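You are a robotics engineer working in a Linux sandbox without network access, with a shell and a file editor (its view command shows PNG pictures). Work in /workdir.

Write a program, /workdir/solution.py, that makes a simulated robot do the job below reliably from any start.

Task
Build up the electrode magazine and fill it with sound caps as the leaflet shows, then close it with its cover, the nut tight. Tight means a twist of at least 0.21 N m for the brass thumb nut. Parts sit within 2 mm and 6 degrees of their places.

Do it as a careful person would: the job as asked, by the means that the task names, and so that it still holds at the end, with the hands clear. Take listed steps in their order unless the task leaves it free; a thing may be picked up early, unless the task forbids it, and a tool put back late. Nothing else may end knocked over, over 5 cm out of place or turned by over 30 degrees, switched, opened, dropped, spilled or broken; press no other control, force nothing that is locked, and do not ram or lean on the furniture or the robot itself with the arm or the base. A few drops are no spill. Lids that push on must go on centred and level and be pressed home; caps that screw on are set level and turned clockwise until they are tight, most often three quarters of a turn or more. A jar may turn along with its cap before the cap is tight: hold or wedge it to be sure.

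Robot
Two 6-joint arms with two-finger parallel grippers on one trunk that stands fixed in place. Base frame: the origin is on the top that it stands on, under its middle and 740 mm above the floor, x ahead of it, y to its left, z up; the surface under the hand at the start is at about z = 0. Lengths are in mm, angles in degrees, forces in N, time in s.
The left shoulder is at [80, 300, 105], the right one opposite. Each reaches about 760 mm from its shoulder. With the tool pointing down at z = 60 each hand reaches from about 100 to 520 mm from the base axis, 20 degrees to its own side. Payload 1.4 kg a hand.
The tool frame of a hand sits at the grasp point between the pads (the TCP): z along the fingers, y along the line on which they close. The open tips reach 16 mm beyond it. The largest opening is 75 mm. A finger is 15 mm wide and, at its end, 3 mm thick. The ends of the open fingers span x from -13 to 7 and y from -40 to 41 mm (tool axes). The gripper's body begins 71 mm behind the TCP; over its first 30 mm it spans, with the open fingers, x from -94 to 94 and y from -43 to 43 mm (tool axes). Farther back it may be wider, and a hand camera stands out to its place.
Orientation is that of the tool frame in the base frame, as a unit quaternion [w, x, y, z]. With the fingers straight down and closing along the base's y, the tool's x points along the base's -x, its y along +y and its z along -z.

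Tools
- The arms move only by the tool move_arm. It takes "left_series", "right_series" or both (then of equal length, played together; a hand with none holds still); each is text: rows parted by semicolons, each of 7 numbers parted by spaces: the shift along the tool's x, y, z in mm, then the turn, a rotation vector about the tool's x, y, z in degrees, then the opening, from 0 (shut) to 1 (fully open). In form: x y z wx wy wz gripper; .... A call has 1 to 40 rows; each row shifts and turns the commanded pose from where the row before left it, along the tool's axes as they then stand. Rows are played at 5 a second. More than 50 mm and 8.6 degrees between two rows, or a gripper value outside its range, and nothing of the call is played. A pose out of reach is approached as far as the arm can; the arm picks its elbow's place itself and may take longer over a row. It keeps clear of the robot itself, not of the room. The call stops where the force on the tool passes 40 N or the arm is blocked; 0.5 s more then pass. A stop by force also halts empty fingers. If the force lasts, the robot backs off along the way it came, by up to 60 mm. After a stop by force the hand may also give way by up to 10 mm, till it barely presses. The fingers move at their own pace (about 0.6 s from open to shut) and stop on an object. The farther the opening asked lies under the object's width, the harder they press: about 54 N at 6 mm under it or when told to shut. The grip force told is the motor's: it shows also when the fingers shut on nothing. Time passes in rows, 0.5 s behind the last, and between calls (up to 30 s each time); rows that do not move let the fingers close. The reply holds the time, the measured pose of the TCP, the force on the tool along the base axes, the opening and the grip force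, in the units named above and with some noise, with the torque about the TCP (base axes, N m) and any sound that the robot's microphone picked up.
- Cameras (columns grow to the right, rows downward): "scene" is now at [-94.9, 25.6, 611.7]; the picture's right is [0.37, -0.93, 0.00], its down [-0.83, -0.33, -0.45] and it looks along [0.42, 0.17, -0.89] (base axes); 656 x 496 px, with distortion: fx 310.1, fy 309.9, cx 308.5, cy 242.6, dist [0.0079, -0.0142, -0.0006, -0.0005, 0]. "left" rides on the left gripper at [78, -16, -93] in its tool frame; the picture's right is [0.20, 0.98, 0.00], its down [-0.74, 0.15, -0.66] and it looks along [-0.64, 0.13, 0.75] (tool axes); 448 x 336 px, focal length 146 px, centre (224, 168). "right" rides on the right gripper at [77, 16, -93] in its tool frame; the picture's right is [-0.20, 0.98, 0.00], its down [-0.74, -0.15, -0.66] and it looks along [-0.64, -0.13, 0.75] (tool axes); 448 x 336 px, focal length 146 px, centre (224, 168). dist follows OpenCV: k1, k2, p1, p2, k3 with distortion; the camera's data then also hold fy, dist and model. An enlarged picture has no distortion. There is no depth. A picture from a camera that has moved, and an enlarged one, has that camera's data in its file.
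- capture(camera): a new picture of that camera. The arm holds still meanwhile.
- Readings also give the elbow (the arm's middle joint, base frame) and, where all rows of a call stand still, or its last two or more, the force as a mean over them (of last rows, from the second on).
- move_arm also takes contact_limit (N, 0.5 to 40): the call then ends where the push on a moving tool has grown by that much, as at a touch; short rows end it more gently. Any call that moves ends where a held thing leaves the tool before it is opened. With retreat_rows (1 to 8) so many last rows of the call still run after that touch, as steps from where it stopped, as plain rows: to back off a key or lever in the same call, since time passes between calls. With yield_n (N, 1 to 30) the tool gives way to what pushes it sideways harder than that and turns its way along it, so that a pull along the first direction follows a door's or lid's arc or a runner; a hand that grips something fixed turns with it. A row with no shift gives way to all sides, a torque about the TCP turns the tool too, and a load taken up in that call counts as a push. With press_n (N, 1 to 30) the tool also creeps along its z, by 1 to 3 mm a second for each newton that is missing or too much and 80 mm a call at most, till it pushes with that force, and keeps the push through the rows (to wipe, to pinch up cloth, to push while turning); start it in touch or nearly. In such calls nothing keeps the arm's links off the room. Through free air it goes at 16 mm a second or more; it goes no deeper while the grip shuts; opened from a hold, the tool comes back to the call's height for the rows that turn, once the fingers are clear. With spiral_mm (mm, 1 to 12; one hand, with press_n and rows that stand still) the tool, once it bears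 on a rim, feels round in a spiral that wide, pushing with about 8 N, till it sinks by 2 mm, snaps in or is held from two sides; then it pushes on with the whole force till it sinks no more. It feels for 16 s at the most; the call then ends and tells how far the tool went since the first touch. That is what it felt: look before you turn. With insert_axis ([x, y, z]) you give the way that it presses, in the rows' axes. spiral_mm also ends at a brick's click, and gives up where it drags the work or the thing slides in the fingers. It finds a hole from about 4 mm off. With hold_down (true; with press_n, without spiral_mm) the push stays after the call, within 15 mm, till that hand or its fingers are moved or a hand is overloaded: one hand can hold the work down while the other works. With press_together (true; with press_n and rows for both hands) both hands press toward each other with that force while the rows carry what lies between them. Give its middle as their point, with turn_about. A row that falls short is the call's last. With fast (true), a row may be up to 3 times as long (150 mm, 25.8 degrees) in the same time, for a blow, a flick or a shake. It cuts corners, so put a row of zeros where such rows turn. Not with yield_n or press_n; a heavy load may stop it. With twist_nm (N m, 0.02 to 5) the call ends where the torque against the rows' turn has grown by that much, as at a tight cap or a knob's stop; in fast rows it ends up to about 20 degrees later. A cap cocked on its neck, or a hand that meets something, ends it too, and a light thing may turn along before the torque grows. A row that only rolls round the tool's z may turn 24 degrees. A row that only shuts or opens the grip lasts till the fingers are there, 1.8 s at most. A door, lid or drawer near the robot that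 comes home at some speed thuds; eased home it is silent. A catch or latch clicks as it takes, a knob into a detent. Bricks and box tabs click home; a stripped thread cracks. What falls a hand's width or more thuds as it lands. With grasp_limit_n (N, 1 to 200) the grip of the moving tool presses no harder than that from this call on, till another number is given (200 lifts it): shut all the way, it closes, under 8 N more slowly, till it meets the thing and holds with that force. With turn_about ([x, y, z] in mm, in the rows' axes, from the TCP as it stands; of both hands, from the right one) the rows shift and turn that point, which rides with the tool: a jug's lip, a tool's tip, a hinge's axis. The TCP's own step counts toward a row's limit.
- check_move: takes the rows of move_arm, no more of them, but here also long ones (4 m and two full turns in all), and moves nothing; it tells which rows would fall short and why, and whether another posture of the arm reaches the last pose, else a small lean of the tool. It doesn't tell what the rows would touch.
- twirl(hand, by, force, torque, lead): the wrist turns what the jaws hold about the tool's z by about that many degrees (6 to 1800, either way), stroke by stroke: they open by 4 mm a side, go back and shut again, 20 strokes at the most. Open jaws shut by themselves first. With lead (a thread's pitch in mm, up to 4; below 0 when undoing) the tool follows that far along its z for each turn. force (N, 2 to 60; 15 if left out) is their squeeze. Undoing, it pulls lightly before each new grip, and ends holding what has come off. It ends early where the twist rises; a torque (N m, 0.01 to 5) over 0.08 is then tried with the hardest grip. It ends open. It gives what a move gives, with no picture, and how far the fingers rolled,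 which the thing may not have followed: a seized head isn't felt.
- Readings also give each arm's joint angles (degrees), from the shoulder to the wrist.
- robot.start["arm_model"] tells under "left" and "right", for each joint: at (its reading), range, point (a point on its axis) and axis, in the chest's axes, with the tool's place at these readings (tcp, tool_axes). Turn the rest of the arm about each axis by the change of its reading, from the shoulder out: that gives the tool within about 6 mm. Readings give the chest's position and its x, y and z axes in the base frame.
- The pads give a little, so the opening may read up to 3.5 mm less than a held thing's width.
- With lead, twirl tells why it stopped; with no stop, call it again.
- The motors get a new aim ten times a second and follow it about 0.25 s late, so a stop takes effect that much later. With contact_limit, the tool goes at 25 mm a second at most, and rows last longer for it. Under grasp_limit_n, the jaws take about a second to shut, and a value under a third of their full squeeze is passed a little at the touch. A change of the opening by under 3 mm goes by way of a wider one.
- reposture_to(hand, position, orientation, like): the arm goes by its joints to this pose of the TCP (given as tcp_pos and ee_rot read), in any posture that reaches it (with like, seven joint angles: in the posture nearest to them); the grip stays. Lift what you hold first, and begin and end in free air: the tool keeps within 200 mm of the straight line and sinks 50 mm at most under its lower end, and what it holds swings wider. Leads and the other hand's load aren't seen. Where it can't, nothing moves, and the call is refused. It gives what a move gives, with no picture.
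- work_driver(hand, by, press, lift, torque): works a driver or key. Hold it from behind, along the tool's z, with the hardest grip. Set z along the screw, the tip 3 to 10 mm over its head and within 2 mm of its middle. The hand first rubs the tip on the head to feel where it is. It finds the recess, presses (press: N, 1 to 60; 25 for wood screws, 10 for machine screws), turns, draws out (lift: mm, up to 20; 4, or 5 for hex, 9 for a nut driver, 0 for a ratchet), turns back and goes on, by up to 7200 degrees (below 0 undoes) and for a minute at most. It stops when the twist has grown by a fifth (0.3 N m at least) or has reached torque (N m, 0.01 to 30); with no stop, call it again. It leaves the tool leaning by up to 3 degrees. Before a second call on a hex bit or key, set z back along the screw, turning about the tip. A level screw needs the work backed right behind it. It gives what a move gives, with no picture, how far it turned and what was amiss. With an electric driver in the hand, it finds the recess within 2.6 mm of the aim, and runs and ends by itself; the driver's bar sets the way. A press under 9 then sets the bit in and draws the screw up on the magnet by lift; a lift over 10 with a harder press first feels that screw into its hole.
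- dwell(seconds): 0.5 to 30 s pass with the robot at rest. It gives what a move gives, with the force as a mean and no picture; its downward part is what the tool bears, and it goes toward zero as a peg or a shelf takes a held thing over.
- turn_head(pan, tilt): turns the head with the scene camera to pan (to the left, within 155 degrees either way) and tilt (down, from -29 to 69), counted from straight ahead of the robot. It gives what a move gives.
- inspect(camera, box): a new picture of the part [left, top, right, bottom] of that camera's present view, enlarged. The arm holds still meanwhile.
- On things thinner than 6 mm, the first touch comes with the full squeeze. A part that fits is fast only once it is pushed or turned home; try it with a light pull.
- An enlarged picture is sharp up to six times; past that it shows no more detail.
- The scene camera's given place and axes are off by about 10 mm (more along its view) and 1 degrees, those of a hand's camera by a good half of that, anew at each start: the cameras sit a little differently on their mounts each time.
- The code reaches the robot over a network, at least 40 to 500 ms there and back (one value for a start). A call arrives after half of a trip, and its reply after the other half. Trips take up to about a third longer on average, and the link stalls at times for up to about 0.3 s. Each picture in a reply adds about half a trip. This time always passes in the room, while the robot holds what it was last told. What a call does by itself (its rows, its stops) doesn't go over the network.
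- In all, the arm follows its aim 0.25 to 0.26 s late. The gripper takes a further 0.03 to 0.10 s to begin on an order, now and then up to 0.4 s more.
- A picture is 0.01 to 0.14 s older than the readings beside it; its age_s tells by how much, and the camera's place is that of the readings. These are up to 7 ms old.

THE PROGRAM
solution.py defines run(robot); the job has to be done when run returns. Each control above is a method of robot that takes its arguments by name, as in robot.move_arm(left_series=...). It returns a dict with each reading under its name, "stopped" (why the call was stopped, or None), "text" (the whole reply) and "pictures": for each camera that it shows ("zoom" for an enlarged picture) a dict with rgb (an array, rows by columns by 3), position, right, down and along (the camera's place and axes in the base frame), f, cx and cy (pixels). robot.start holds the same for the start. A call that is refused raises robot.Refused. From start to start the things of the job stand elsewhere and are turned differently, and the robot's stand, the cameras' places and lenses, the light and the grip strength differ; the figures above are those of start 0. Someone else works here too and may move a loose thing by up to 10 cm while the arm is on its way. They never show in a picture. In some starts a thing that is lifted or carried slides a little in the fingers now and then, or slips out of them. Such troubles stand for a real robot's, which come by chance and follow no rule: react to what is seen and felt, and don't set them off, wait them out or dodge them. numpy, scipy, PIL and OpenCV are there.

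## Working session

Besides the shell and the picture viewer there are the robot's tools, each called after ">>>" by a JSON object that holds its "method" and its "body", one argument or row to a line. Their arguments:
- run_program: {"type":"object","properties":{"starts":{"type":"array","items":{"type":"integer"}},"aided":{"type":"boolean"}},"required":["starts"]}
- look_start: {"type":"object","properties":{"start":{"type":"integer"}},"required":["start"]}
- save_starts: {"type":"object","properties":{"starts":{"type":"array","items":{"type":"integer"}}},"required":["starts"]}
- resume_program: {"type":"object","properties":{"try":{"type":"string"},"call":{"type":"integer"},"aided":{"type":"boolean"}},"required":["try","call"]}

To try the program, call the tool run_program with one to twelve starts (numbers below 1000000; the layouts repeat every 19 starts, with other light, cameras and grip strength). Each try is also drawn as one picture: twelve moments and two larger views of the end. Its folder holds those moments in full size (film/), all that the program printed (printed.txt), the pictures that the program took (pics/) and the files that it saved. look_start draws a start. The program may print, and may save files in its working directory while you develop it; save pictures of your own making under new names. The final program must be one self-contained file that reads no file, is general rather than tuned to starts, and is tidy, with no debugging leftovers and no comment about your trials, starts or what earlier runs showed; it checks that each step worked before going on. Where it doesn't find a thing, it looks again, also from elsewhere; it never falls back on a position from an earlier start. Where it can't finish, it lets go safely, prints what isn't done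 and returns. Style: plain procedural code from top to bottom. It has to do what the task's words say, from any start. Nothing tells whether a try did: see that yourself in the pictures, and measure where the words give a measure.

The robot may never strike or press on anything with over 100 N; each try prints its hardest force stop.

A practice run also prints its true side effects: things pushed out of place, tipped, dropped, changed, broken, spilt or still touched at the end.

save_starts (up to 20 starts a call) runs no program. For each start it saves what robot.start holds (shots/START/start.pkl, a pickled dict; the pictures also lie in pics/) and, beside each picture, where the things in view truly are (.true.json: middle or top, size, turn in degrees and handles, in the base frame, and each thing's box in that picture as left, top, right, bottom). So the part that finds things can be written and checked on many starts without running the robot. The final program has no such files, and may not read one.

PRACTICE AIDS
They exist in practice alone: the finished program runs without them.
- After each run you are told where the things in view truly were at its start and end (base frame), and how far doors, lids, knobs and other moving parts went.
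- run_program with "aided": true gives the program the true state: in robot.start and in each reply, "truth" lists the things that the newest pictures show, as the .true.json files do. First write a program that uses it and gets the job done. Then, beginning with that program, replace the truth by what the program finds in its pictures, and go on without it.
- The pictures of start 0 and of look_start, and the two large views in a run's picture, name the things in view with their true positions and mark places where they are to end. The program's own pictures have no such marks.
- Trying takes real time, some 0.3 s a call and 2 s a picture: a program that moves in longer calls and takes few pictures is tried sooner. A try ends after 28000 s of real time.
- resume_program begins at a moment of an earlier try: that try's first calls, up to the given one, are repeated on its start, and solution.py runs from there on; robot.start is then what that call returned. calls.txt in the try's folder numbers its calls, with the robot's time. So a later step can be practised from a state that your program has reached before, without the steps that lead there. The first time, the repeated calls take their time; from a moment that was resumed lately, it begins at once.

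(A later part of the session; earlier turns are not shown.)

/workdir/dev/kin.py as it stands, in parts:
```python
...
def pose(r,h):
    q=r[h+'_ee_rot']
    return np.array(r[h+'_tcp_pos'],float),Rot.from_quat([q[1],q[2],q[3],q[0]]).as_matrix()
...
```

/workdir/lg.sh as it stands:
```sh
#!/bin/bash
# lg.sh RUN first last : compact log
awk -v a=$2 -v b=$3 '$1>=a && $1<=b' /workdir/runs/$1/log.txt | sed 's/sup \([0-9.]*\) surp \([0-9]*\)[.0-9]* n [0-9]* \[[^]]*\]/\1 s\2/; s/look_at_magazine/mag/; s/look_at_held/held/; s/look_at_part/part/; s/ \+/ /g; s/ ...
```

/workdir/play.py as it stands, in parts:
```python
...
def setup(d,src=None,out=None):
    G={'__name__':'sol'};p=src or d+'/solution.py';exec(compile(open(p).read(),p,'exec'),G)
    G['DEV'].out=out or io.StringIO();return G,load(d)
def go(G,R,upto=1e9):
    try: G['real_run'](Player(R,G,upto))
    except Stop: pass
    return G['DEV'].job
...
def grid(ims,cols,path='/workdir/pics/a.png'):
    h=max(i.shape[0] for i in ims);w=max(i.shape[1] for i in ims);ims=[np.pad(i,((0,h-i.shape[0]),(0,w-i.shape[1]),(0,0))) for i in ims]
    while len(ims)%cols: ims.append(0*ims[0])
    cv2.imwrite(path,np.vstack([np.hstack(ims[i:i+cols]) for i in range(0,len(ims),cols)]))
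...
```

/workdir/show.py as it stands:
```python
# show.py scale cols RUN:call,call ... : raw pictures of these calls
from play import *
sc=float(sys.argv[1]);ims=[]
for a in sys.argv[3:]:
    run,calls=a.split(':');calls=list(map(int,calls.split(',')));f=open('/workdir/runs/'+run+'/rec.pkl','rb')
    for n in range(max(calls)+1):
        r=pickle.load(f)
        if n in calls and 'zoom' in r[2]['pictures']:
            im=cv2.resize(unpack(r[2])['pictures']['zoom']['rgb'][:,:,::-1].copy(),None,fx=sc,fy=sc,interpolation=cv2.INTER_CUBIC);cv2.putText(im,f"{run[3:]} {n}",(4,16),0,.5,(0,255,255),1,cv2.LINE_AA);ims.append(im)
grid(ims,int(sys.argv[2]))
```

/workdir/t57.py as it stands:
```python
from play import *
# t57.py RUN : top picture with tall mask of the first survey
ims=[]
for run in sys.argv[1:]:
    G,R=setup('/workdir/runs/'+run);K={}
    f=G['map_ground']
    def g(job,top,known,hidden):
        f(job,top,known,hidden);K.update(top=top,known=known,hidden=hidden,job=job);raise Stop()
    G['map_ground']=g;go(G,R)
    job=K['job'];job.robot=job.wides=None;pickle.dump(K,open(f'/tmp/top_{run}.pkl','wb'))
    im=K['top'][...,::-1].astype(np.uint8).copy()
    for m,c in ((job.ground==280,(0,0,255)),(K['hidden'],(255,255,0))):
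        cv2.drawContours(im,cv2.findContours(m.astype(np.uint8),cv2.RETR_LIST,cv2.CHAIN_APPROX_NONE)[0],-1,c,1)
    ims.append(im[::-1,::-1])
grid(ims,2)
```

View /workdir/runs/031_start9/film.png

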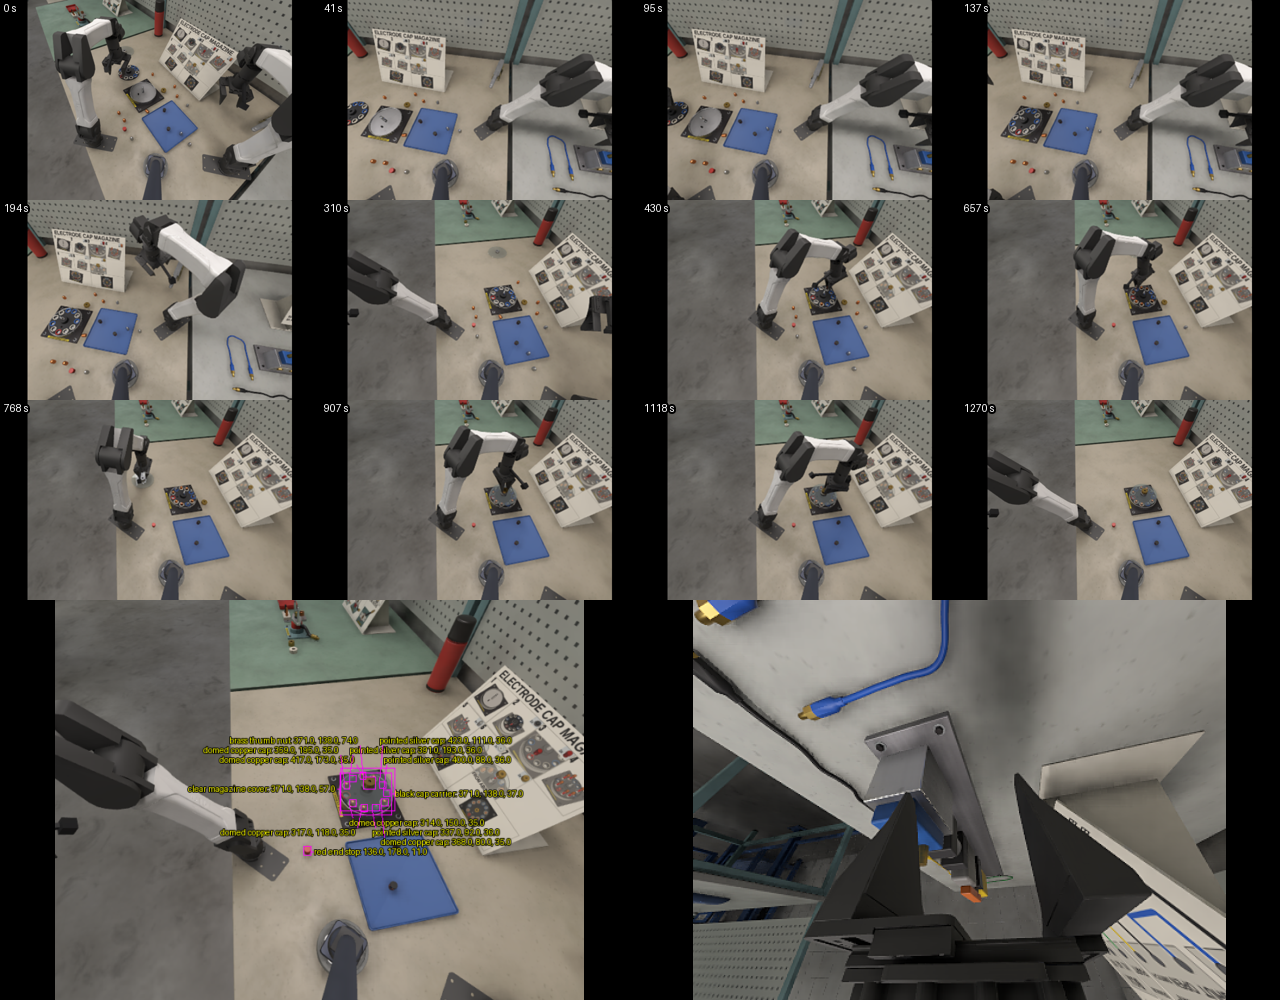

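```bash
cd /workdir && cat > t60.py <<'E'
import os
os.environ['OMP_NUM_THREADS']='1'
from play import *
# t60.py RUN x y [upto]: what the survey does near a point
run=sys.argv[1];P=np.array([float(sys.argv[2]),float(sys.argv[3])])
G,R=setup('/workdir/runs/'+run);ims=[]
f=G['likely_spots'];kc=G['kind_by_colour'];fr=G['find_resting']
def g(job,view,centre):
    r=f(job,view,centre)
    for s in r:
        if np.linalg.norm(s[1:3]-P)<25:
            cam=G['camera_pose'](view,job.errors);pose=np.linalg.inv(cam)@G['shift'](*s[1:]-11*G['UP'])
            inside=np.vstack([G['circle'](4.5,h*G['UP'],8)[:,:3] for h in (5,8,11,14,17)])
            col=G['sample'](view.image,G['pixels'](view,G['place'](pose,inside)))+4
            c=np.median(col[np.argsort(col[:,2]/col[:,0])[:16]],0)
            print('spot',s,kc(job,view,pose),c,c[:2]/c[1:],'searchable',job.searchable[G['cells'](s[1:])],'ground',job.ground[G['cells'](s[1:])],'top',job.top_colour)
            u,v=G['pixels'](view,pose[:3,3]).astype(int);ims.append(cv2.resize(view.image[max(v-30,0):v+30,max(u-30,0):u+30,::-1].astype(np.uint8),None,fx=5,fy=5))
    return r
def h(job,view,kind,eye,point,*a,**k):
    r=fr(job,view,kind,eye,point,*a,**k)
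    if np.linalg.norm(point[:2]-P)<25: print('rest',kind,point,r and r.support)
    return r
G['likely_spots']=g;G['find_resting']=h
go(G,R,int(sys.argv[4]) if len(sys.argv)>4 else 70)
if ims: grid(ims,4)
E
python3 t60.py 031_start9 136 178
```

```text
spot [  0.5 138.4 181.   11. ] copper [213.4 116.5 110.9] [1.8 1.1] searchable True ground 0.0 top [162.6 150.4 134.5]
rest copper [138.4 181.   11. ] 0.43412087690726614
rest copper [138.4 181.   11. ] 0.35135537629526675
```

View /workdir/pics/a.png

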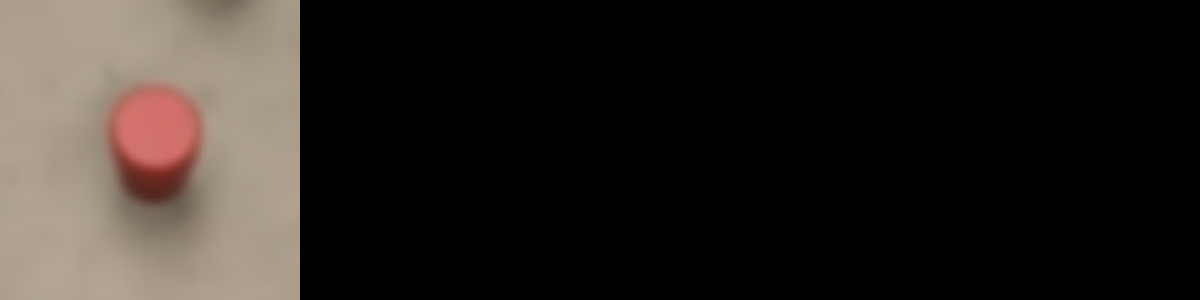

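```bash
cd /workdir && ls shots | head -50; ls t*.py | tr '\n' ' '; ls runs | sed 's/_start.*//' | sort | uniq -c | tr '\n' ' '; df -h /workdir | tail -1
```

```text
0
1
10
11
12
13
14
15
16
17
18
2
3
4
5
6
7
8
9
t1.py t10.py t11.py t12.py t13.py t14.py t15.py t16.py t17.py t18.py t19.py t2.py t20.py t21.py t22.py t23.py t24.py t25.py t26.py t27.py t28.py t29.py t3.py t30.py t31.py t32.py t33.py t34.py t35.py t36.py t37.py t38.py t39.py t4.py t40.py t41.py t42.py t43.py t5.py t50.py t51.py t52.py t53.py t54.py t55.py t56.py t57.py t58.py t59.py t6.py t60.py t7.py t8.py t9.py tab.py       1 002       1 003       1 004       3 005       2 006       1 007       8 008       1 009       2 010       2 011       2 012       2 013      10 014       3 015       3 016       4 017       4 018       1 019       1 020       1 021       1 022       1 023       1 024       8 025      12 026      12 027       7 028      12 029       2 030      12 031 /dev/vda        252G   20G   62G  25% /
```

```bash
cd /workdir && ./lg.sh 031_start10 508 710 200 | cut -c1-420 | grep -v "^.* mag -> 0" | head -70
```

```text
 510 630.6 held -> 0.62 s0 rel [ 1.1 2. 89.4] lean 1.20 open 32.80 true [370, 137, 97] tilt 1
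 512 633.4 aim -> 0.54
 513 633.4 held -> 0.62 s0 rel [ 0.1 -0.1 80.6] lean 1.09 open 32.80 true [372, 138, 88] tilt 1
 513 633.4 line_up -> True
 514 636.1 lower -> 0.54
 516 638.7 move_tool -> True [17. 11.3 5.7 0. ] miss [-1. 0. 0.3]
 516 638.7 lower -> 0.26
 518 638.7 held -> 0.49 s0 rel [ 0.7 0.5 49.5] lean 0.51 open 32.80 true [371, 138, 57] tilt 1
 518 638.7 put_in -> True
 518 638.7 let_go left
 520 643.1 move_tool -> True [12 25 45] miss [-0.9 0.6 0.7]
 520 643.1 let_go -> True
 521 643.1 is_seen_seated -> 0.49 s2 cover true [371, 138, 57] tilt 0
 521 643.1 seat_part -> True
 521 643.1 plan_grasp -> nut [498.6 236.2 9. ] lean 0.00 left tilt 0.00 q [ -3.1 40.2 74. 68.4 0.5 -101.3]
 521 643.1 approach left
 525 650.0 part -> 0.63 s0 nut [498.9 235.9 9. ] lean 0.00 true [495, 234, 9] tilt 0
 526 652.4 move_tool -> True [30 16] miss [ 0.3 -1.8 1.5]
 527 652.4 part -> 0.59 s0 nut [499.2 235.8 9. ] lean 0.00 true [495, 234, 9] tilt 0
 528 654.3 move_tool -> True [6] miss [ 1.6 -1.8 0.7]
 529 654.3 part -> 0.57 s0 nut [499.3 235.8 9. ] lean 0.00 true [495, 234, 9] tilt 0
 531 657.7 aim -> 1.73
 532 659.2 lower -> 0.53
 533 659.2 part -> 0.57 s0 nut [499.6 235.3 9. ] lean 0.00 true [495, 234, 9] tilt 0
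 533 659.2 approach -> there
 533 659.2 grip left
 535 663.6 STOPPED move_arm stopped in row 7 (left hand): the held thing left the tool; the commanded pose is now the measured one [-0.5, -0.6, 0.2] [-1.7, -0.4, 0.5]
 535 663.6 move_tool -> False [12 45] miss [ 0.5 -0.1 4.5]
 535 663.6 grip -> False
 537 673.1 survey
 558 679.4 survey -> True housing [374.3 138.8 0. ] nut [551 210 9] 0.68; burnt [182 -35 15] 0.58; burnt [283 -1 15] 0.58; silver [ 674 -294 9] L 0.46
 558 679.4 plan_grasp -> nut [551. 210.1 9. ] lean 0.00 left tilt 0.00 q [ -5.7 57.6 42.8 82.1 0.4 -102.4]
 558 679.4 approach left
 562 699.3 part -> none nut [551. 210.1 9. ] lean 0.00 true [553, 210, 9] tilt 180
 564 701.4 part -> none nut [551. 210.1 9. ] lean 0.00 true [553, 210, 9] tilt 180
 565 703.7 move_tool -> True [12 30] miss [-0.1 -0.4 -0.8]
 565 703.7 approach -> lost
 566 712.5 survey
 588 720.7 survey -> True housing [374.3 138.8 0. ] burnt [182 -35 15] 0.59; burnt [283 -1 15] 0.58; nut [551 210 9] 0.53
 588 720.7 plan_grasp -> nut [551. 210. 9.] lean 0.00 left tilt 0.00 q [-15.3 57.6 42.7 82.2 0.5 108. ]
 588 720.7 search_with_hands nut
 604 762.2 calibrate right
 607 771.1 find_fingers -> True
 608 771.1 mag -> none
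 626 800.0 calibrate -> True zero [ 0. 0.1 0.2 1.4 0.6 -3.3] base [14.1 -3. 3.3 -0.3 0. 1.1] mount [ -4. 2.2 -11.4 -0.2 0.3 0.4]
 638 815.5 search_with_hands -> ('nut', array([551., 210., 9.]), 'lean', 0, np.float64(0.53))
 638 815.5 plan_grasp -> nut [551. 210. 9.] lean 0.00 left tilt 0.00 q [-15.3 57.6 42.7 82.2 0.5 108. ]
 639 823.4 approach left
 644 834.6 part -> none nut [551. 210. 9.] lean 0.00 true [553, 210, 9] tilt 180
 646 836.9 part -> none nut [551. 210. 9.] lean 0.00 true [553, 210, 9] tilt 180
 647 839.2 move_tool -> True [12 30] miss [-0.2 0.4 0.7]
 647 839.2 approach -> lost
 649 848.9 survey
 671 857.0 survey -> True housing [374.3 138.8 0. ] burnt [284 -1 15] 0.61; burnt [182 -35 15] 0.55; silver [ 267 -456 9] L 0.41; nut [551 210 9] 0.38
 671 857.0 plan_grasp -> nut [551. 209.9 9. ] lean 0.00 left tilt 16.00 q [-10.5 52.3 51.8 62.5 0.5 2.8]
 671 857.0 search_with_hands nut
 699 916.1 search_with_hands -> ('nut', array([551. , 209.9, 9. ]), 'lean', 0, np.float64(0.38))
 699 916.1 plan_grasp -> nut [551. 209.9 9. ] lean 0.00 left tilt 16.00 q [-10.5 52.3 51.8 62.5 0.5 2.8]
 700 924.0 approach left
 704 933.0 part -> none nut [551. 209.9 9. ] lean 0.00 true [553, 210, 9] tilt 180
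 706 935.2 part -> none nut [551. 209.9 9. ] lean 0.00 true [553, 210, 9] tilt 180
 707 937.4 move_tool -> True [12 30] miss [-1.5 0.4 -4.3]
 707 937.4 approach -> lost
 707 937.4 NOTE skip nut
 708 944.9 END 1431.90
```

```bash
cd /workdir && grep -l "left the tool" runs/*/log.txt | while read f; do grep -E "plan_grasp|left the tool" $f | grep -B1 "left the tool" | sed 's/ \+/ /g' | cut -c1-120 | sed "s|^|$(echo $f | cut -d/ -f2) |"; done; ./lg.sh 031_start12 636 760 200 | cut -c1-220 | grep -v "^.* mag -> 0" | head -70
```

```text
024_start6  148 621.7 STOPPED move_arm stopped in row 6 (right hand): the held thing left the tool; the commanded pose is now the m
024_start6  149 622.5 STOPPED reposture_to stopped (right hand): the held thing left the tool; the commanded pose is now the measur
024_start6  178 679.3 STOPPED move_arm stopped in row 9 (right hand): the held thing left the tool; the commanded pose is now the m
026_start10  146 184.8 plan_grasp -> carrier [433.7 355.5 12.5] lean 0.00 left tilt 8.00 q [ 10.5 27.3 92.4 65.6 -7.1 -105.2]
026_start10  156 204.9 STOPPED move_arm stopped in row 7 (left hand): the held thing left the tool; the commanded pose is now the me
027_start12  193 217.9 plan_grasp -> nut [259.4 262.6 9. ] lean 0.00 left tilt 0.00 q [ -8.5 -1.8 130.1 50.2 -2.2 -27. ]
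027_start12  465 694.9 STOPPED move_arm stopped in row 27 (left hand): the held thing left the tool; the commanded pose is now the m
027_start14  111 136.0 plan_grasp -> nut [364.1 -52. 9. ] lean 0.00 left tilt 0.00 q [-53.8 44.2 66. 71.3 -1.9 102.9]
027_start14  445 718.1 STOPPED move_arm stopped in row 31 (left hand): the held thing left the tool; the commanded pose is now the m
027_start17  80 91.1 plan_grasp -> cover [687.4 326.4 8. ] lean 0.00 left tilt 42.00 q [ 2.4 61.1 44. 35.2 0.2 -0.7]
027_start17  93 105.8 STOPPED move_arm stopped in row 10 (left hand): the held thing left the tool; the commanded pose is now the me
027_start3  159 211.0 plan_grasp -> nut [ 475.1 -236.5 9. ] lean 0.00 right tilt 0.00 q [ 2.6 33.8 84.4 63.2 0. 103.6]
027_start3  310 609.0 STOPPED move_arm stopped in row 40 (right hand): the held thing left the tool; the commanded pose is now the 
031_start10  521 643.1 plan_grasp -> nut [498.6 236.2 9. ] lean 0.00 left tilt 0.00 q [ -3.1 40.2 74. 68.4 0.5 -101.3]
031_start10  535 663.6 STOPPED move_arm stopped in row 7 (left hand): the held thing left the tool; the commanded pose is now the me
031_start12  639 720.9 plan_grasp -> cover [704.6 404.7 8. ] lean 0.00 left tilt 46.00 q [ 7. 60.5 46.7 25.4 -3. -1.4]
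031_start12  657 753.4 STOPPED move_arm stopped in row 1 (left hand): the held thing left the tool; the commanded pose is now the me
031_start12 --
031_start12  706 795.3 plan_grasp -> cover [480. 328. 8.] lean 0.00 left tilt 16.00 q [ 1.4 29.5 90.1 42.9 -2.7 -1.7]
031_start12  722 812.2 STOPPED move_arm stopped in row 1 (left hand): the held thing left the tool; the commanded pose is now the me
 636 717.5 put_in -> True
 636 717.5 let_go right
 638 720.9 move_tool -> True [12 25 45] miss [ 0.5 -0.7 -6.6]
 638 720.9 let_go -> True
 639 720.9 is_seen_seated -> 0.57 s1 silver true [422, 110, 36] tilt 0
 639 720.9 seat_part -> True
 639 720.9 plan_grasp -> cover [704.6 404.7 8. ] lean 0.00 left tilt 46.00 q [ 7. 60.5 46.7 25.4 -3. -1.4]
 640 729.9 approach left
 644 738.6 part -> 0.55 s0 cover [703.7 404.5 8. ] lean 0.00 true [711, 391, 8] tilt 0
 645 740.4 move_tool -> True [30 16] miss [1.8 0.4 5.2]
 646 740.4 part -> 0.52 s0 cover [703.8 405.4 8. ] lean 0.00 true [711, 391, 8] tilt 0
 647 742.2 move_tool -> True [6] miss [-1.2 -1.1 -1.7]
 648 742.2 part -> 0.47 s0 cover [703.6 405.3 8. ] lean 0.00 true [711, 391, 8] tilt 0
 650 745.0 aim -> 1.74
 653 749.0 lower -> 0.68
 654 749.0 part -> 0.47 s0 cover [703.7 405.3 8. ] lean 0.00 true [711, 391, 8] tilt 0
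 654 749.0 approach -> there
 654 749.0 grip left
 656 752.6 move_tool -> True [12 45] miss [ 0.5 -0.1 13.5]
 656 752.6 grip -> False
 657 753.4 STOPPED move_arm stopped in row 1 (left hand): the held thing left the tool; the commanded pose is now the measured one [-0.4, -0.3, 0.8] [-0.8, 0.6, -0.2]
 657 753.4 park -> left False
 657 753.4 survey
 681 763.0 survey -> True housing [369.1 145.8 -0. ] cover [708 404 8] 1.00; nut [259 262 9] 0.71; burnt [301 5 15] 0.57; burnt [201 -31 15] 0.56
 681 763.0 plan_grasp -> cover [708.5 404.1 8. ] lean 0.00 left tilt 46.00 q [ 6.9 62. 43.8 26.8 -3. -1.3]
 681 763.0 approach left
 685 770.2 part -> 0.56 s0 cover [707.5 404.2 8. ] lean 0.00 true [715, 391, 8] tilt 0
 686 772.6 move_tool -> True [30 16] miss [-0.4 1.1 -1.8]
 687 772.6 part -> 0.53 s0 cover [707.8 404.6 8. ] lean 0.00 true [715, 391, 8] tilt 0
 688 774.2 move_tool -> True [6] miss [1.8 0.1 1.9]
 689 774.2 part -> 0.52 s0 cover [707.4 404.6 7.9] lean 0.00 true [715, 391, 8] tilt 0
 691 777.0 aim -> 1.67
 693 779.6 lower -> -0.68
 694 779.6 part -> 0.48 s0 cover [707.4 404.6 7.9] lean 0.00 true [715, 391, 8] tilt 0
 694 779.6 approach -> there
 694 779.6 grip left
 696 783.2 move_tool -> True [12 45] miss [ 1.7 0. -1.8]
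 697 783.2 held -> 0.44 s0 rel [ -67.4 -427.2 43. ] lean 3.97 open 32.60 true [720, 391, 47] tilt 3
 697 783.2 grip -> True
 697 783.2 seat_part left
 697 783.2 set_down left
 700 786.1 held -> 0.53 s0 rel [ 45.3 -207.3 43.3] lean 0.98 open 32.00 true [485, 315, 50] tilt 1
 701 788.1 move_tool -> True [20 8 2] miss [ 1.9 -2. 0.1]
 704 791.9 lower -> 2.89
 704 791.9 let_go left
 706 795.3 move_tool -> True [12 25 45] miss [-0.3 -0. -0.9]
 706 795.3 let_go -> True
 706 795.3 set_down -> True
 706 795.3 seat_part -> True
 706 795.3 plan_grasp -> cover [480. 328. 8.] lean 0.00 left tilt 16.00 q [ 1.4 29.5 90.1 42.9 -2.7 -1.7]
 706 795.3 approach left
 710 799.0 part -> 0.57 s0 cover [479.7 325.2 8. ] lean 0.00 true [485, 315, 8] tilt 0
 711 800.8 move_tool -> True [30 16] miss [-1.3 -1.3 0.4]
 712 800.8 part -> 0.56 s0 cover [479.4 325. 8. ] lean 0.00 true [485, 315, 8] tilt 0
 713 802.3 move_tool -> True [6] miss [ 0.4 -0.2 -0.8]
 714 802.3 part -> 0.56 s0 cover [479.5 325.8 7.9] lean 0.00 true [485, 315, 8] tilt 0
 716 805.1 aim -> 1.79
 718 807.9 lower -> 0.35
 719 807.9 part -> 0.57 s1 cover [479.4 325.6 8. ] lean 0.00 true [485, 315, 8] tilt 0
 719 807.9 approach -> there
 719 807.9 grip left
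 721 811.4 move_tool -> True [12 45] miss [-0. 0.1 2.9]
 721 811.4 grip -> False
 722 812.2 STOPPED move_arm stopped in row 1 (left hand): the held thing left the tool; the commanded pose is now the measured one [0, -1.4, -0.1] [-0.5, 0.2, 0.6]
 722 812.2 park -> left False
 722 812.2 survey
 745 820.0 survey -> True housing [369.1 145.8 -0. ] cover [481 327 8] 1.00; nut [259 262 9] 0.65; burnt [200 -31 15] 0.58; burnt [301 4 15] 0.57; silver [ 268 -449 9] L 0.39
 745 820.0 plan_grasp -> cover [481.5 327.2 8. ] lean 0.00 left tilt 16.00 q [ 1.2 29.8 89.7 43.1 -2.7 -1.6]
 745 820.0 approach left
 749 827.7 part -> 0.58 s0 cover [481.3 328.6 8. ] lean 0.00 true [487, 318, 8] tilt 0
```

```bash
cd /workdir && grep -E "survey ->|plan_grasp|approach ->|search_with_hands ->|set_down ->|travel|put_in ->|line_up -> F|STOP" runs/031_start14/log.txt | awk '$1<900' | sed 's/ \+/ /g' | cut -c1-640 | head -75
```

```text
 38 43.3 survey -> True housing [336.5 96.8 -0. ] carrier [379 320 13] 1.00; cover [674 323 8] 1.00; copper [152 -17 15] 0.83; copper [ 282 -263 11] 0.82; copper [ 169 -173 15] 0.81; copper [ 306 -213 11] 0.80; copper [ 264 -200 11] 0.80; copper [ 9 -149 11] 0.78; nut [364 -51 9] 0.76; red [ 314 -139 11] 0.67; silver [142 100 11] 0.67; silver [239 22 11] 0.63; burnt [141 -74 15] 0.60; silver [502 87 11] 0.60; silver [462 171 11] 0.59; burnt [244 -41 15] 0.55
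 38 43.3 plan_grasp -> carrier [378.7 319.7 12.5] lean 0.00 left tilt 8.00 q [ 6.9 13.4 110.8 56.7 -7.9 -96.7]
 57 69.0 plan_grasp -> carrier [378.7 319.7 12.5] lean 0.00 left tilt 8.00 q [ 6.7 15.1 109.4 58.9 -10.8 -99.4]
 69 85.6 approach -> there
 96 118.4 put_in -> True
 99 122.1 plan_grasp -> red [ 314.1 -138.9 11. ] lean 0.00 left tilt 16.00 q [-59.5 53.1 48.2 64.5 -4.6 -11.9]
 112 136.2 approach -> there
 127 150.4 put_in -> True
 130 153.9 plan_grasp -> copper [152.4 -17. 15. ] lean 0.00 left tilt 8.00 q [-72.8 17.8 104.7 50.9 -1.7 -1.7]
 140 163.3 approach -> there
 159 182.1 put_in -> True
 162 185.6 plan_grasp -> copper [ 263.7 -199.9 11. ] lean 0.00 left tilt 24.00 q [-68.5 52.9 50.3 55.6 -10.1 -21.9]
 177 200.7 approach -> there
 252 273.1 put_in -> False
 261 286.8 set_down -> True
 289 311.7 survey -> True housing [336.5 96.8 -0. ] cover [675 324 8] 1.00; copper [262 421 11] 0.84; copper [ 284 -264 11] 0.82; copper [ 307 -213 11] 0.81; copper [ 10 -149 11] 0.81; copper [ 170 -173 15] 0.80; nut [365 -51 9] 0.77; silver [143 100 11] 0.67; silver [463 171 11] 0.60; burnt [143 -75 15] 0.57; silver [239 22 11] 0.56; silver [502 88 11] 0.55; burnt [245 -41 15] 0.55
 289 311.7 plan_grasp -> copper [ 307. -213.4 11. ] lean 0.00 left tilt 31.00 q [-63.7 51.9 54.6 44. -1.7 -2.6]
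 302 332.4 approach -> there
 316 346.3 put_in -> True
 319 349.6 plan_grasp -> copper [ 170.2 -173.5 15. ] lean 0.00 left tilt 24.00 q [-74.2 38.4 74.5 47.6 10.9 27.4]
 331 362.5 approach -> there
 345 376.1 put_in -> True
 348 379.6 plan_grasp -> copper [262.2 421.1 11. ] lean 0.00 left tilt 16.00 q [ 30. -8.1 135.2 39.1 -3.6 -3.1]
 360 392.8 approach -> there
 377 409.5 put_in -> True
 380 413.2 plan_grasp -> copper [ 283.5 -263.9 11. ] lean 0.00 right tilt 16.00 q [ 8.6 -11.4 137.5 38.8 -5.6 -19.9]
 400 450.0 plan_grasp -> copper [ 283.5 -263.9 11. ] lean 0.00 right tilt 16.00 q [ 11. -9.9 136.8 38.1 3.8 15.4]
 415 468.2 approach -> there
 434 489.6 put_in -> True
 437 493.4 plan_grasp -> copper [ 9.8 -148.9 11. ] lean 0.00 right tilt 24.00 q [114.7 -35.6 151.2 46.1 17.5 47.9]
 444 503.4 approach -> lost
 474 533.4 survey -> True housing [336.5 96.8 -0. ] cover [675 324 8] 1.00; copper [ -51 -140 11] 0.77; nut [365 -51 9] 0.77; silver [143 100 11] 0.70; silver [462 171 11] 0.61; burnt [142 -75 15] 0.59; burnt [245 -41 15] 0.59; silver [502 87 11] 0.59; silver [239 22 11] 0.57
 474 533.4 plan_grasp -> copper [ -50.8 -139.6 11. ] lean 0.00 right tilt 24.00 q [114.2 -19.8 142.4 47.8 -22.2 -64.7]
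 488 557.0 approach -> there
 540 616.7 line_up -> False
 540 616.7 put_in -> False
 549 630.2 set_down -> True
 577 655.9 survey -> True housing [336.5 96.8 -0. ] cover [675 324 8] 1.00; copper [99 68 11] 0.81; nut [365 -51 9] 0.78; silver [143 100 11] 0.69; burnt [142 -75 15] 0.63; burnt [245 -41 15] 0.59; silver [462 172 11] 0.58; silver [502 88 11] 0.56; silver [239 23 11] 0.56
 577 655.9 plan_grasp -> copper [98.5 67.7 11. ] lean 0.00 left tilt 8.00 q [-78.5 -2. 128.5 46.7 -2.9 -10.5]
 589 675.3 approach -> there
 605 692.2 put_in -> True
 608 695.8 plan_grasp -> silver [238.9 22.6 11. ] lean 0.00 left tilt 16.00 q [-56.5 11.4 114.4 40. -4.5 -11.7]
 621 709.8 approach -> there
 636 726.9 line_up -> False
 636 726.9 put_in -> False
 645 738.7 set_down -> True
 704 794.4 survey -> True housing [336.5 96.8 -0. ] cover [675 324 8] 1.00; nut [365 -51 9] 0.77; silver [143 101 11] 0.68; silver [429 277 15] 0.50; silver [ 683 -332 8] L 0.43; silver [ 442 -189 8] L 0.38
 704 794.4 plan_grasp -> silver [142.8 100.6 11. ] lean 0.00 left tilt 16.00 q [-66.2 -14.2 139.2 40.5 -4.3 -11.2]
 716 813.5 approach -> there
 739 837.9 put_in -> True
 742 841.2 plan_grasp -> silver [428.6 276.7 15. ] lean 0.00 left tilt 16.00 q [ -3.7 20.2 102.9 43.3 -5.6 -12.3]
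 750 850.1 approach -> lost
 808 905.5 survey -> True housing [336.5 96.8 -0. ] cover [675 324 8] 1.00; nut [365 -51 9] 0.77; silver [432 278 11] 0.52; burnt [565 259 15] 0.50; silver [ 684 -332 8] L 0.43; burnt [580 261 15] 0.39; silver [ 444 -189 9] L 0.39
 808 905.5 plan_grasp -> silver [ 444.5 -188.5 8.5] lean 77.90 none
 808 905.5 plan_grasp -> silver [ 683.5 -331.8 8.5] lean 78.30 none
 808 905.5 plan_grasp -> silver [431.9 277.8 11. ] lean 0.00 left tilt 16.00 q [-2.5 24.6 97.1 55.2 12.4 67.7]
 838 947.8 search_with_hands -> ('silver', array([431.9, 277.8, 11. ]), 'lean', 0.0, np.float64(0.52)) ('silver', array([ 683.5, -331.8, 8.5]), 'lean', 78.3, np.float64(0.43)) ('silver', array([ 444.5, -188.5, 8.5]), 'lean', 77.9, np.float64(0.39))
 838 947.8 plan_grasp -> silver [ 444.5 -188.5 8.5] lean 77.90 none
 838 947.8 plan_grasp -> silver [ 683.5 -331.8 8.5] lean 78.30 none
 838 947.8 plan_grasp -> silver [431.9 277.8 11. ] lean 0.00 left tilt 16.00 q [-2.5 24.6 97.1 55.2 12.4 67.8]
 885 998.5 approach -> there
 898 1011.7 put_in -> True
```

View /workdir/runs/031_start14/film.png

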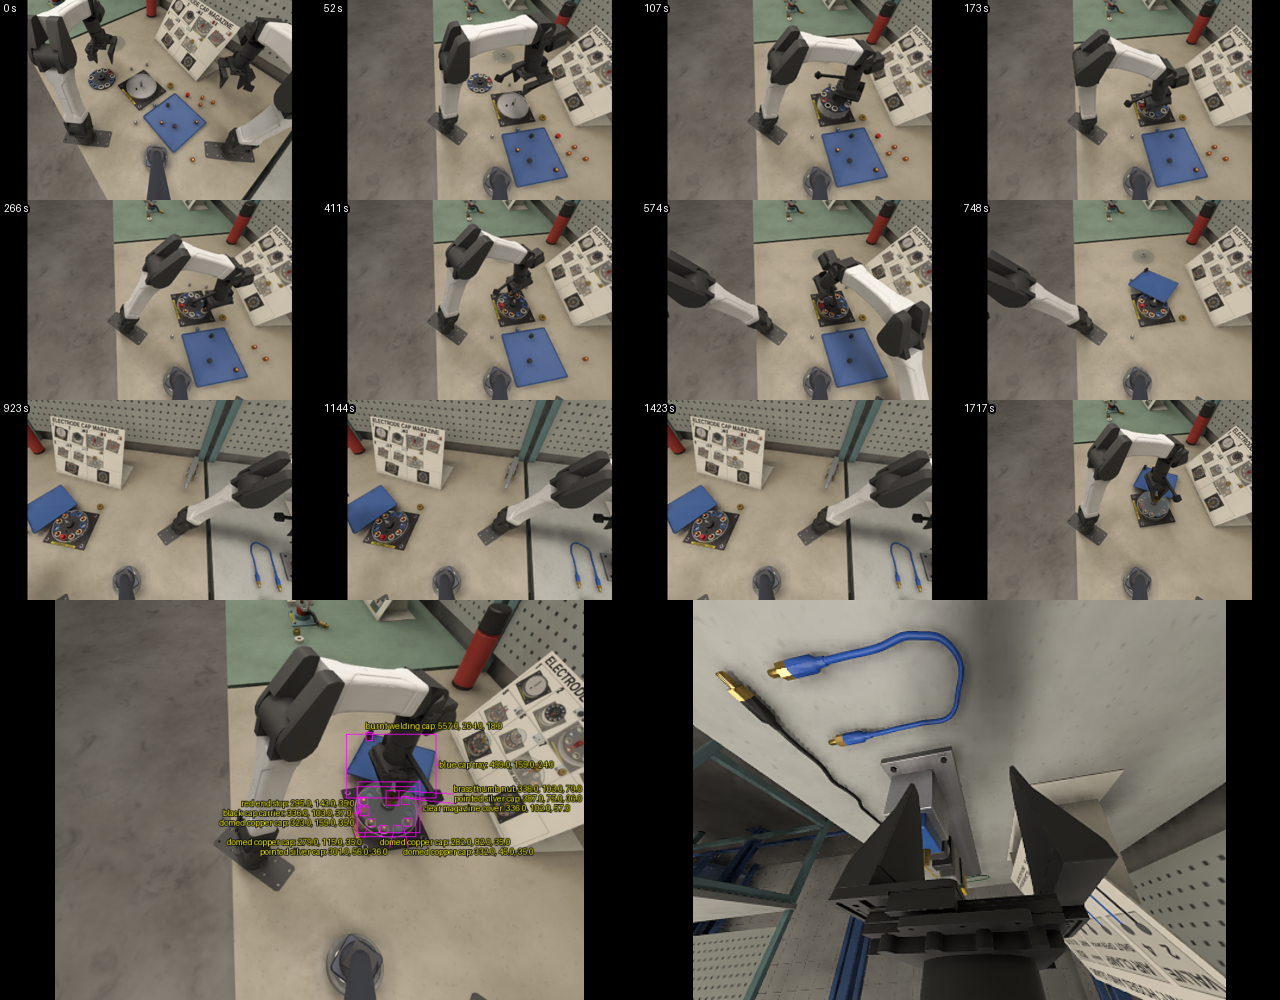

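```bash
cd /workdir && ./lg.sh 031_start14 608 646 200 | cut -c1-200; python3 show.py 0.7 4 031_start14:612,614,616,621,624,627,630,633; python3 t57.py 031_start14 && cp pics/a.png pics/b.png && python3 show.py 0.7 4 031_start14:612,614,616,621,624,627,630,633
```

```text
 608 695.8 is_seen_seated -> 0.52 s0 copper true [323, 159, 35] tilt 0
 608 695.8 seat_part -> True
 608 695.8 plan_grasp -> silver [238.9 22.6 11. ] lean 0.00 left tilt 16.00 q [-56.5 11.4 114.4 40. -4.5 -11.7]
 608 695.8 approach left
 612 700.4 part -> 0.48 s1 silver [236.8 21.9 11. ] lean 0.00 true [239, 27, 12] tilt 0
 613 702.5 move_tool -> True [30 16] miss [ 2.5 -0.2 1.3]
 614 702.5 part -> 0.56 s0 silver [237.5 22.2 11. ] lean 0.00 true [239, 27, 12] tilt 0
 615 704.2 move_tool -> True [6] miss [0.4 0.1 1.6]
 616 704.2 part -> 0.55 s0 silver [236.8 21.9 11. ] lean 0.00 true [239, 27, 12] tilt 0
 618 707.1 aim -> 2.39
 620 709.8 lower -> -0.57
 621 709.8 part -> 0.49 s0 silver [237.4 21.8 11. ] lean 0.00 true [239, 27, 12] tilt 0
 621 709.8 approach -> there
 621 709.8 grip left
 623 717.9 move_tool -> True [12 45] miss [-2.8 5.6 -7.2]
 624 717.9 held -> 0.36 s3 rel [ 23.6 121. 37.2] lean 2.31 open 17.30 true [235, 34, 48] tilt 4
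 624 717.9 grip -> True
 624 717.9 seat_part left
 624 717.9 put_in left
 624 717.9 line_up left
 627 721.3 mag -> none rel [ 22.7 -57.4 63.3] lean 1.70 open 17.70 true [360, 160, 75] tilt 5
 630 723.2 mag -> none rel [ 22.3 -56.8 60.3] lean 1.69 open 17.70 true [360, 160, 72] tilt 3
 633 725.0 mag -> none rel [ 22.5 -56.6 59.6] lean 1.54 open 17.70 true [360, 160, 71] tilt 3
 636 726.9 mag -> none rel [ 22.7 -56.5 59.4] lean 1.50 open 17.70 true [360, 160, 71] tilt 3
 636 726.9 line_up -> False
 636 726.9 put_in -> False
 636 726.9 seat_part -> False
 636 726.9 set_down left
 639 729.5 held -> 0.52 s1 rel [ 64.7 -194.5 43.3] lean 1.18 open 17.00 true [426, 285, 55] tilt 2
 640 731.6 move_tool -> True [20 8 2] miss [ 1.8 -0.8 2.3]
 643 735.5 lower -> 1.60
 643 735.5 let_go left
 645 738.7 move_tool -> True [12 25 45] miss [3. 0.2 0.8]
 645 738.7 let_go -> True
 645 738.7 set_down -> True
 646 745.6 survey
```

View /workdir/pics/a.png

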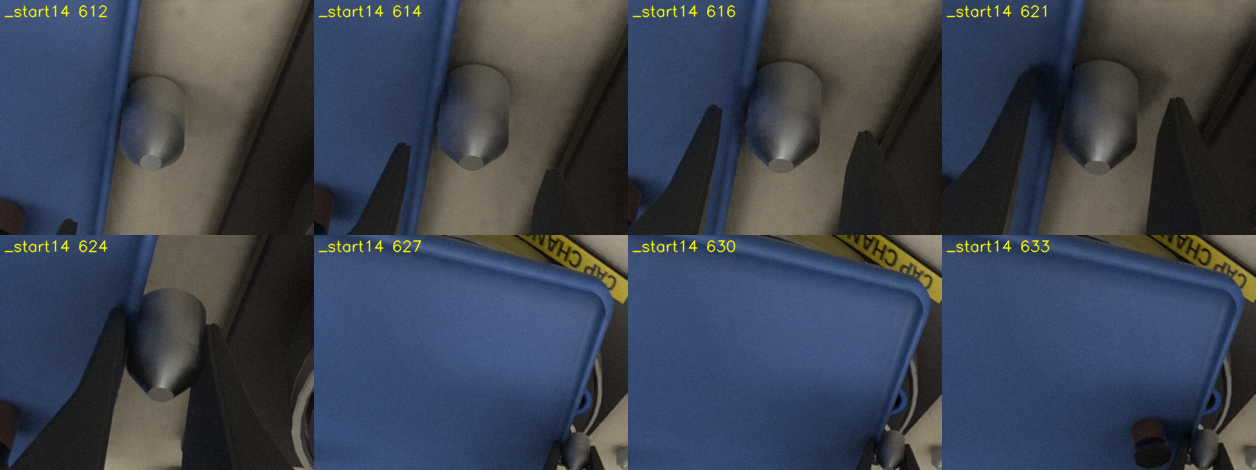

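```bash
cd /workdir && ./lg.sh 031_start4 285 302 200 | cut -c1-200; grep -E "survey ->|plan_grasp|approach ->|search_with_hands ->|set_down ->|travel|STOP|look_at_part|move_tool|lower|aim" runs/031_start4/log.txt | awk '$1>300 && $1<800' | sed 's/ \+/ /g; s/surp [0-9.]* n [0-9]* \[[^]]*\]//' | cut -c1-330 | head -70
```

```text
 285 424.2 held -> 0.71 s0 rel [-38.6 -44.1 39. ] lean 1.56 open 14.50 true [388, -101, 50] tilt 0
 285 424.2 line_up -> True
 288 430.1 lower -> 2.22
 289 430.1 mag -> 0.59 s6 rel [-37.3 -44.4 27.3] lean 0.34 open 14.50 true [387, -101, 38] tilt 1
 289 430.1 put_in -> True
 289 430.1 let_go right
 291 434.7 move_tool -> True [12 25 45] miss [ 0.6 -0.1 -0.7]
 291 434.7 let_go -> True
 292 434.7 is_seen_seated -> 0.61 s0 copper true [387, -102, 35] tilt 0
 292 434.7 seat_part -> True
 292 434.7 plan_grasp -> copper [ 765.7 -162.5 11. ] lean 0.00 right tilt 64.00 q [10.3 76.4 29.5 13.5 0.4 35. ]
 292 434.7 approach right
 296 440.9 part -> 0.64 s5 copper [ 767.8 -161.8 11. ] lean 0.00 true [768, -151, 11] tilt 0
 297 444.2 move_tool -> True [30 16] miss [0.9 0.4 9.2]
 298 444.2 part -> none copper [ 767.8 -161.8 11. ] lean 0.00 true [768, -151, 11] tilt 0
 299 444.2 part -> none copper [ 767.8 -161.8 11. ] lean 0.00 true [768, -151, 11] tilt 0
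 300 448.1 move_tool -> True [12 30] miss [4.8 0.8 7. ]
 300 448.1 approach -> lost
 301 457.1 survey
 328 486.9 survey -> True housing [ 390.2 -170.8 -0. ] cover [276 172 8] 1.00; nut [542 -39 9] 0.78; silver [ 673 -463 11] 0.69; copper [ 763 -162 11] 0.65; silver [ 274 -272 11] 0.63; silver [ 520 -492 11] 0.55; burnt [ 559 -362 15] 0.52; silver [645 -89 11] 0.51; burnt [ 526 -260 15] 0.51
 328 486.9 plan_grasp -> copper [ 762.6 -161.7 11. ] lean 0.00 right tilt 68.00 q [ 7.4 74.8 36.8 4.6 -11.6 38.2]
 400 600.2 search_with_hands -> ('copper', array([ 762.6, -161.7, 11. ]), 'lean', 0.0, np.float64(0.65))
 400 600.2 plan_grasp -> copper [ 762.6 -161.7 11. ] lean 0.00 right tilt 68.00 q [ 7.4 74.7 36.9 4.5 -11.6 38.2]
 417 636.9 look_at_part -> sup 0.74  copper [ 768.5 -162.7 11. ] lean 0.00 true [768.0, -151.0, 11.0] tilt 0
 418 640.0 move_tool -> True [30 16] miss [ 0.7 3.9 12.6] F [-4.8, -0.1, 1.7]
 419 640.0 look_at_part -> sup 0.63  copper [ 770.5 -163. 11. ] lean 0.00 true [768.0, -151.0, 11.0] tilt 0
 420 642.7 move_tool -> True [6] miss [0.6 0.5 6.4] F [-3.1, 0.0, 1.7]
 421 642.7 look_at_part -> sup 0.69  copper [ 773. -162.8 11.1] lean 0.00 true [768.0, -151.0, 11.0] tilt 0
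 423 647.0 aim -> 1.75
 424 648.9 lower -> -4.45
 425 648.9 look_at_part -> sup 0.59  copper [ 773.4 -159.6 11.1] lean 0.00 true [767.0, -147.0, 11.0] tilt 0
 427 653.0 aim -> 5.55
 427 653.0 lower -> -3.06
 428 653.0 look_at_part -> sup 0.61  copper [ 770.4 -155.7 11.1] lean 0.00 true [767.0, -142.0, 11.0] tilt 0
 429 656.0 move_tool -> True [12 30] miss [ -2. -0.5 -12. ] F [2.2, 1.7, -3.7]
 429 656.0 approach -> moved
 429 656.0 plan_grasp -> copper [ 770.4 -155.7 11.1] lean 0.00 none
 478 730.6 search_with_hands -> ('copper', array([ 770.4, -155.7, 11.1]), 'lean', 0.0, np.float64(0.65))
 478 730.6 plan_grasp -> copper [ 770.4 -155.7 11.1] lean 0.00 none
 518 798.3 survey -> True housing [ 390.2 -170.8 -0. ] cover [275 172 8] 1.00; nut [543 -38 9] 0.79; silver [ 672 -462 11] 0.72; copper [ 762 -153 11] 0.67; silver [ 274 -272 11] 0.65; silver [647 -89 11] 0.56; burnt [ 526 -260 15] 0.52; silver [ 520 -492 11] 0.52; burnt [ 559 -361 15] 0.52
 518 798.3 plan_grasp -> copper [ 761.8 -152.6 11. ] lean 0.00 right tilt 64.00 q [11.1 75.2 31.9 12.3 0.4 35.1]
 569 880.4 search_with_hands -> ('copper', array([ 761.8, -152.6, 11. ]), 'lean', 0.0, np.float64(0.67))
 569 880.4 plan_grasp -> copper [ 761.8 -152.6 11. ] lean 0.00 right tilt 64.00 q [11.1 75.3 31.8 12.3 0.4 35.1]
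 586 916.1 look_at_part -> sup 0.67  copper [ 767.7 -155. 11. ] lean 0.00 true [767.0, -142.0, 11.0] tilt 0
 587 919.2 move_tool -> True [30 16] miss [-0.4 2.5 -0.3] F [0.8, 2.0, 2.4]
 588 919.2 look_at_part -> none copper [ 767.7 -155. 11. ] lean 0.00 true [767.0, -142.0, 11.0] tilt 0
 589 919.2 look_at_part -> sup 0.72  copper [ 767.6 -151.5 11.1] lean 0.00 true [765.0, -138.0, 11.0] tilt 0
 589 919.2 move_tool -> False [6] miss [-0.2 -1.6 4.2] F None
 593 927.8 aim -> 2.21
 593 927.8 lower -> -1.98
 594 927.8 look_at_part -> sup 0.60  copper [ 771.5 -148.3 11.1] lean 0.00 true [764.0, -136.0, 11.0] tilt 0
 594 927.8 aim -> 7.41
 594 927.8 lower -> -2.49
 595 927.8 look_at_part -> sup 0.62  copper [ 771.6 -148.3 11.1] lean 0.00 true [764.0, -136.0, 11.0] tilt 0
 595 927.8 move_tool -> False [12 30] miss [ -2.8 -0.6 -29.2] F None
 595 927.8 approach -> moved
 595 927.8 plan_grasp -> copper [ 771.6 -148.3 11.1] lean 0.00 none
 645 1004.1 search_with_hands -> ('copper', array([ 771.6, -148.3, 11.1]), 'lean', 0.0, np.float64(0.67))
 645 1004.1 plan_grasp -> copper [ 771.6 -148.3 11.1] lean 0.00 none
 707 1100.0 survey -> True housing [ 390.2 -170.8 -0. ] cover [275 172 8] 1.00; copper [ 758 -146 11] 0.82; nut [543 -38 9] 0.79; silver [ 672 -462 11] 0.70; silver [ 274 -271 11] 0.68; silver [ 520 -491 11] 0.54; burnt [ 525 -259 15] 0.53; burnt [ 559 -361 15] 0.52; silver [618 -27 11] 0.48; silver [634 424 9] L 0.44; silver [6
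 707 1100.0 plan_grasp -> copper [ 758.4 -146. 11. ] lean 0.00 right tilt 68.00 q [19.1 74. 37. 9.1 34.6 59.2]
 712 1115.6 look_at_part -> sup 0.76  copper [ 764.1 -150.1 11. ] lean 0.00 true [764.0, -136.0, 11.0] tilt 0
 713 1118.8 move_tool -> True [30 16] miss [ 2.2 2. 13.6] F [-3.6, -0.5, 1.5]
 714 1118.8 look_at_part -> sup 0.70  copper [ 766.2 -149.7 11. ] lean 0.00 true [764.0, -136.0, 11.0] tilt 0
 715 1121.5 move_tool -> True [6] miss [ 1.8 1.6 12.3] F [-5.0, -0.7, 1.3]
 716 1121.5 look_at_part -> sup 0.68  copper [ 767.9 -149.1 11. ] lean 0.00 true [764.0, -135.0, 11.0] tilt 0
 716 1121.5 aim -> 1.23
 719 1127.6 lower -> -1.66
 720 1127.6 look_at_part -> sup 0.66  copper [ 770.9 -144.5 11.1] lean 0.00 true [764.0, -132.0, 11.0] tilt 0
 723 1133.8 aim -> 4.66
 723 1133.8 lower -> -3.83
 724 1133.8 look_at_part -> sup 0.57  copper [ 772.7 -140. 11.1] lean 0.00 true [768.0, -123.0, 11.0] tilt 0
 724 1133.8 move_tool -> False [12 30] miss [ -2.8 -0.6 -29.2] F None
 724 1133.8 approach -> moved
 724 1133.8 plan_grasp -> copper [ 772.7 -140. 11.1] lean 0.00 right tilt 68.00 q [16.8 77.7 29.9 9.2 23.1 53.2]
 728 1138.5 look_at_part -> none copper [ 772.7 -140. 11.1] lean 0.00 true [768.0, -123.0, 11.0] tilt 0
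 730 1141.4 look_at_part -> sup 0.73  copper [ 771. -138.5 11. ] lean 0.00 true [768.0, -123.0, 11.0] tilt 0
 731 1145.1 move_tool -> True [30 16] miss [-0.6 0.2 4.1] F [-8.8, -2.8, 1.1]
 732 1145.1 look_at_part -> sup 0.71  copper [ 770.7 -137.9 11. ] lean 0.00 true [768.0, -123.0, 11.0] tilt 0
 733 1147.6 move_tool -> True [6] miss [ 0.2 -1.1 4.9] F [-9.7, -3.6, 1.4]
 734 1147.6 look_at_part -> sup 0.68  copper [ 771.1 -136.6 11. ] lean 0.00 true [768.0, -122.0, 11.0] tilt 0
 738 1155.2 aim -> 2.90
 739 1157.2 lower -> -2.49
 740 1157.2 look_at_part -> sup 0.67  copper [ 771.6 -132.6 11. ] lean 0.00 true [769.0, -118.0, 11.0] tilt 0
 744 1164.8 aim -> 4.40
 746 1168.1 lower -> 0.99
 747 1168.1 look_at_part -> sup 0.71  copper [ 772.4 -126.4 11. ] lean 0.00 true [771.0, -110.0, 11.0] tilt 0
 748 1171.3 move_tool -> True [12 30] miss [-0.6 -0.5 0.6] F [11.3, 3.3, -2.5]
 748 1171.3 approach -> moved
```

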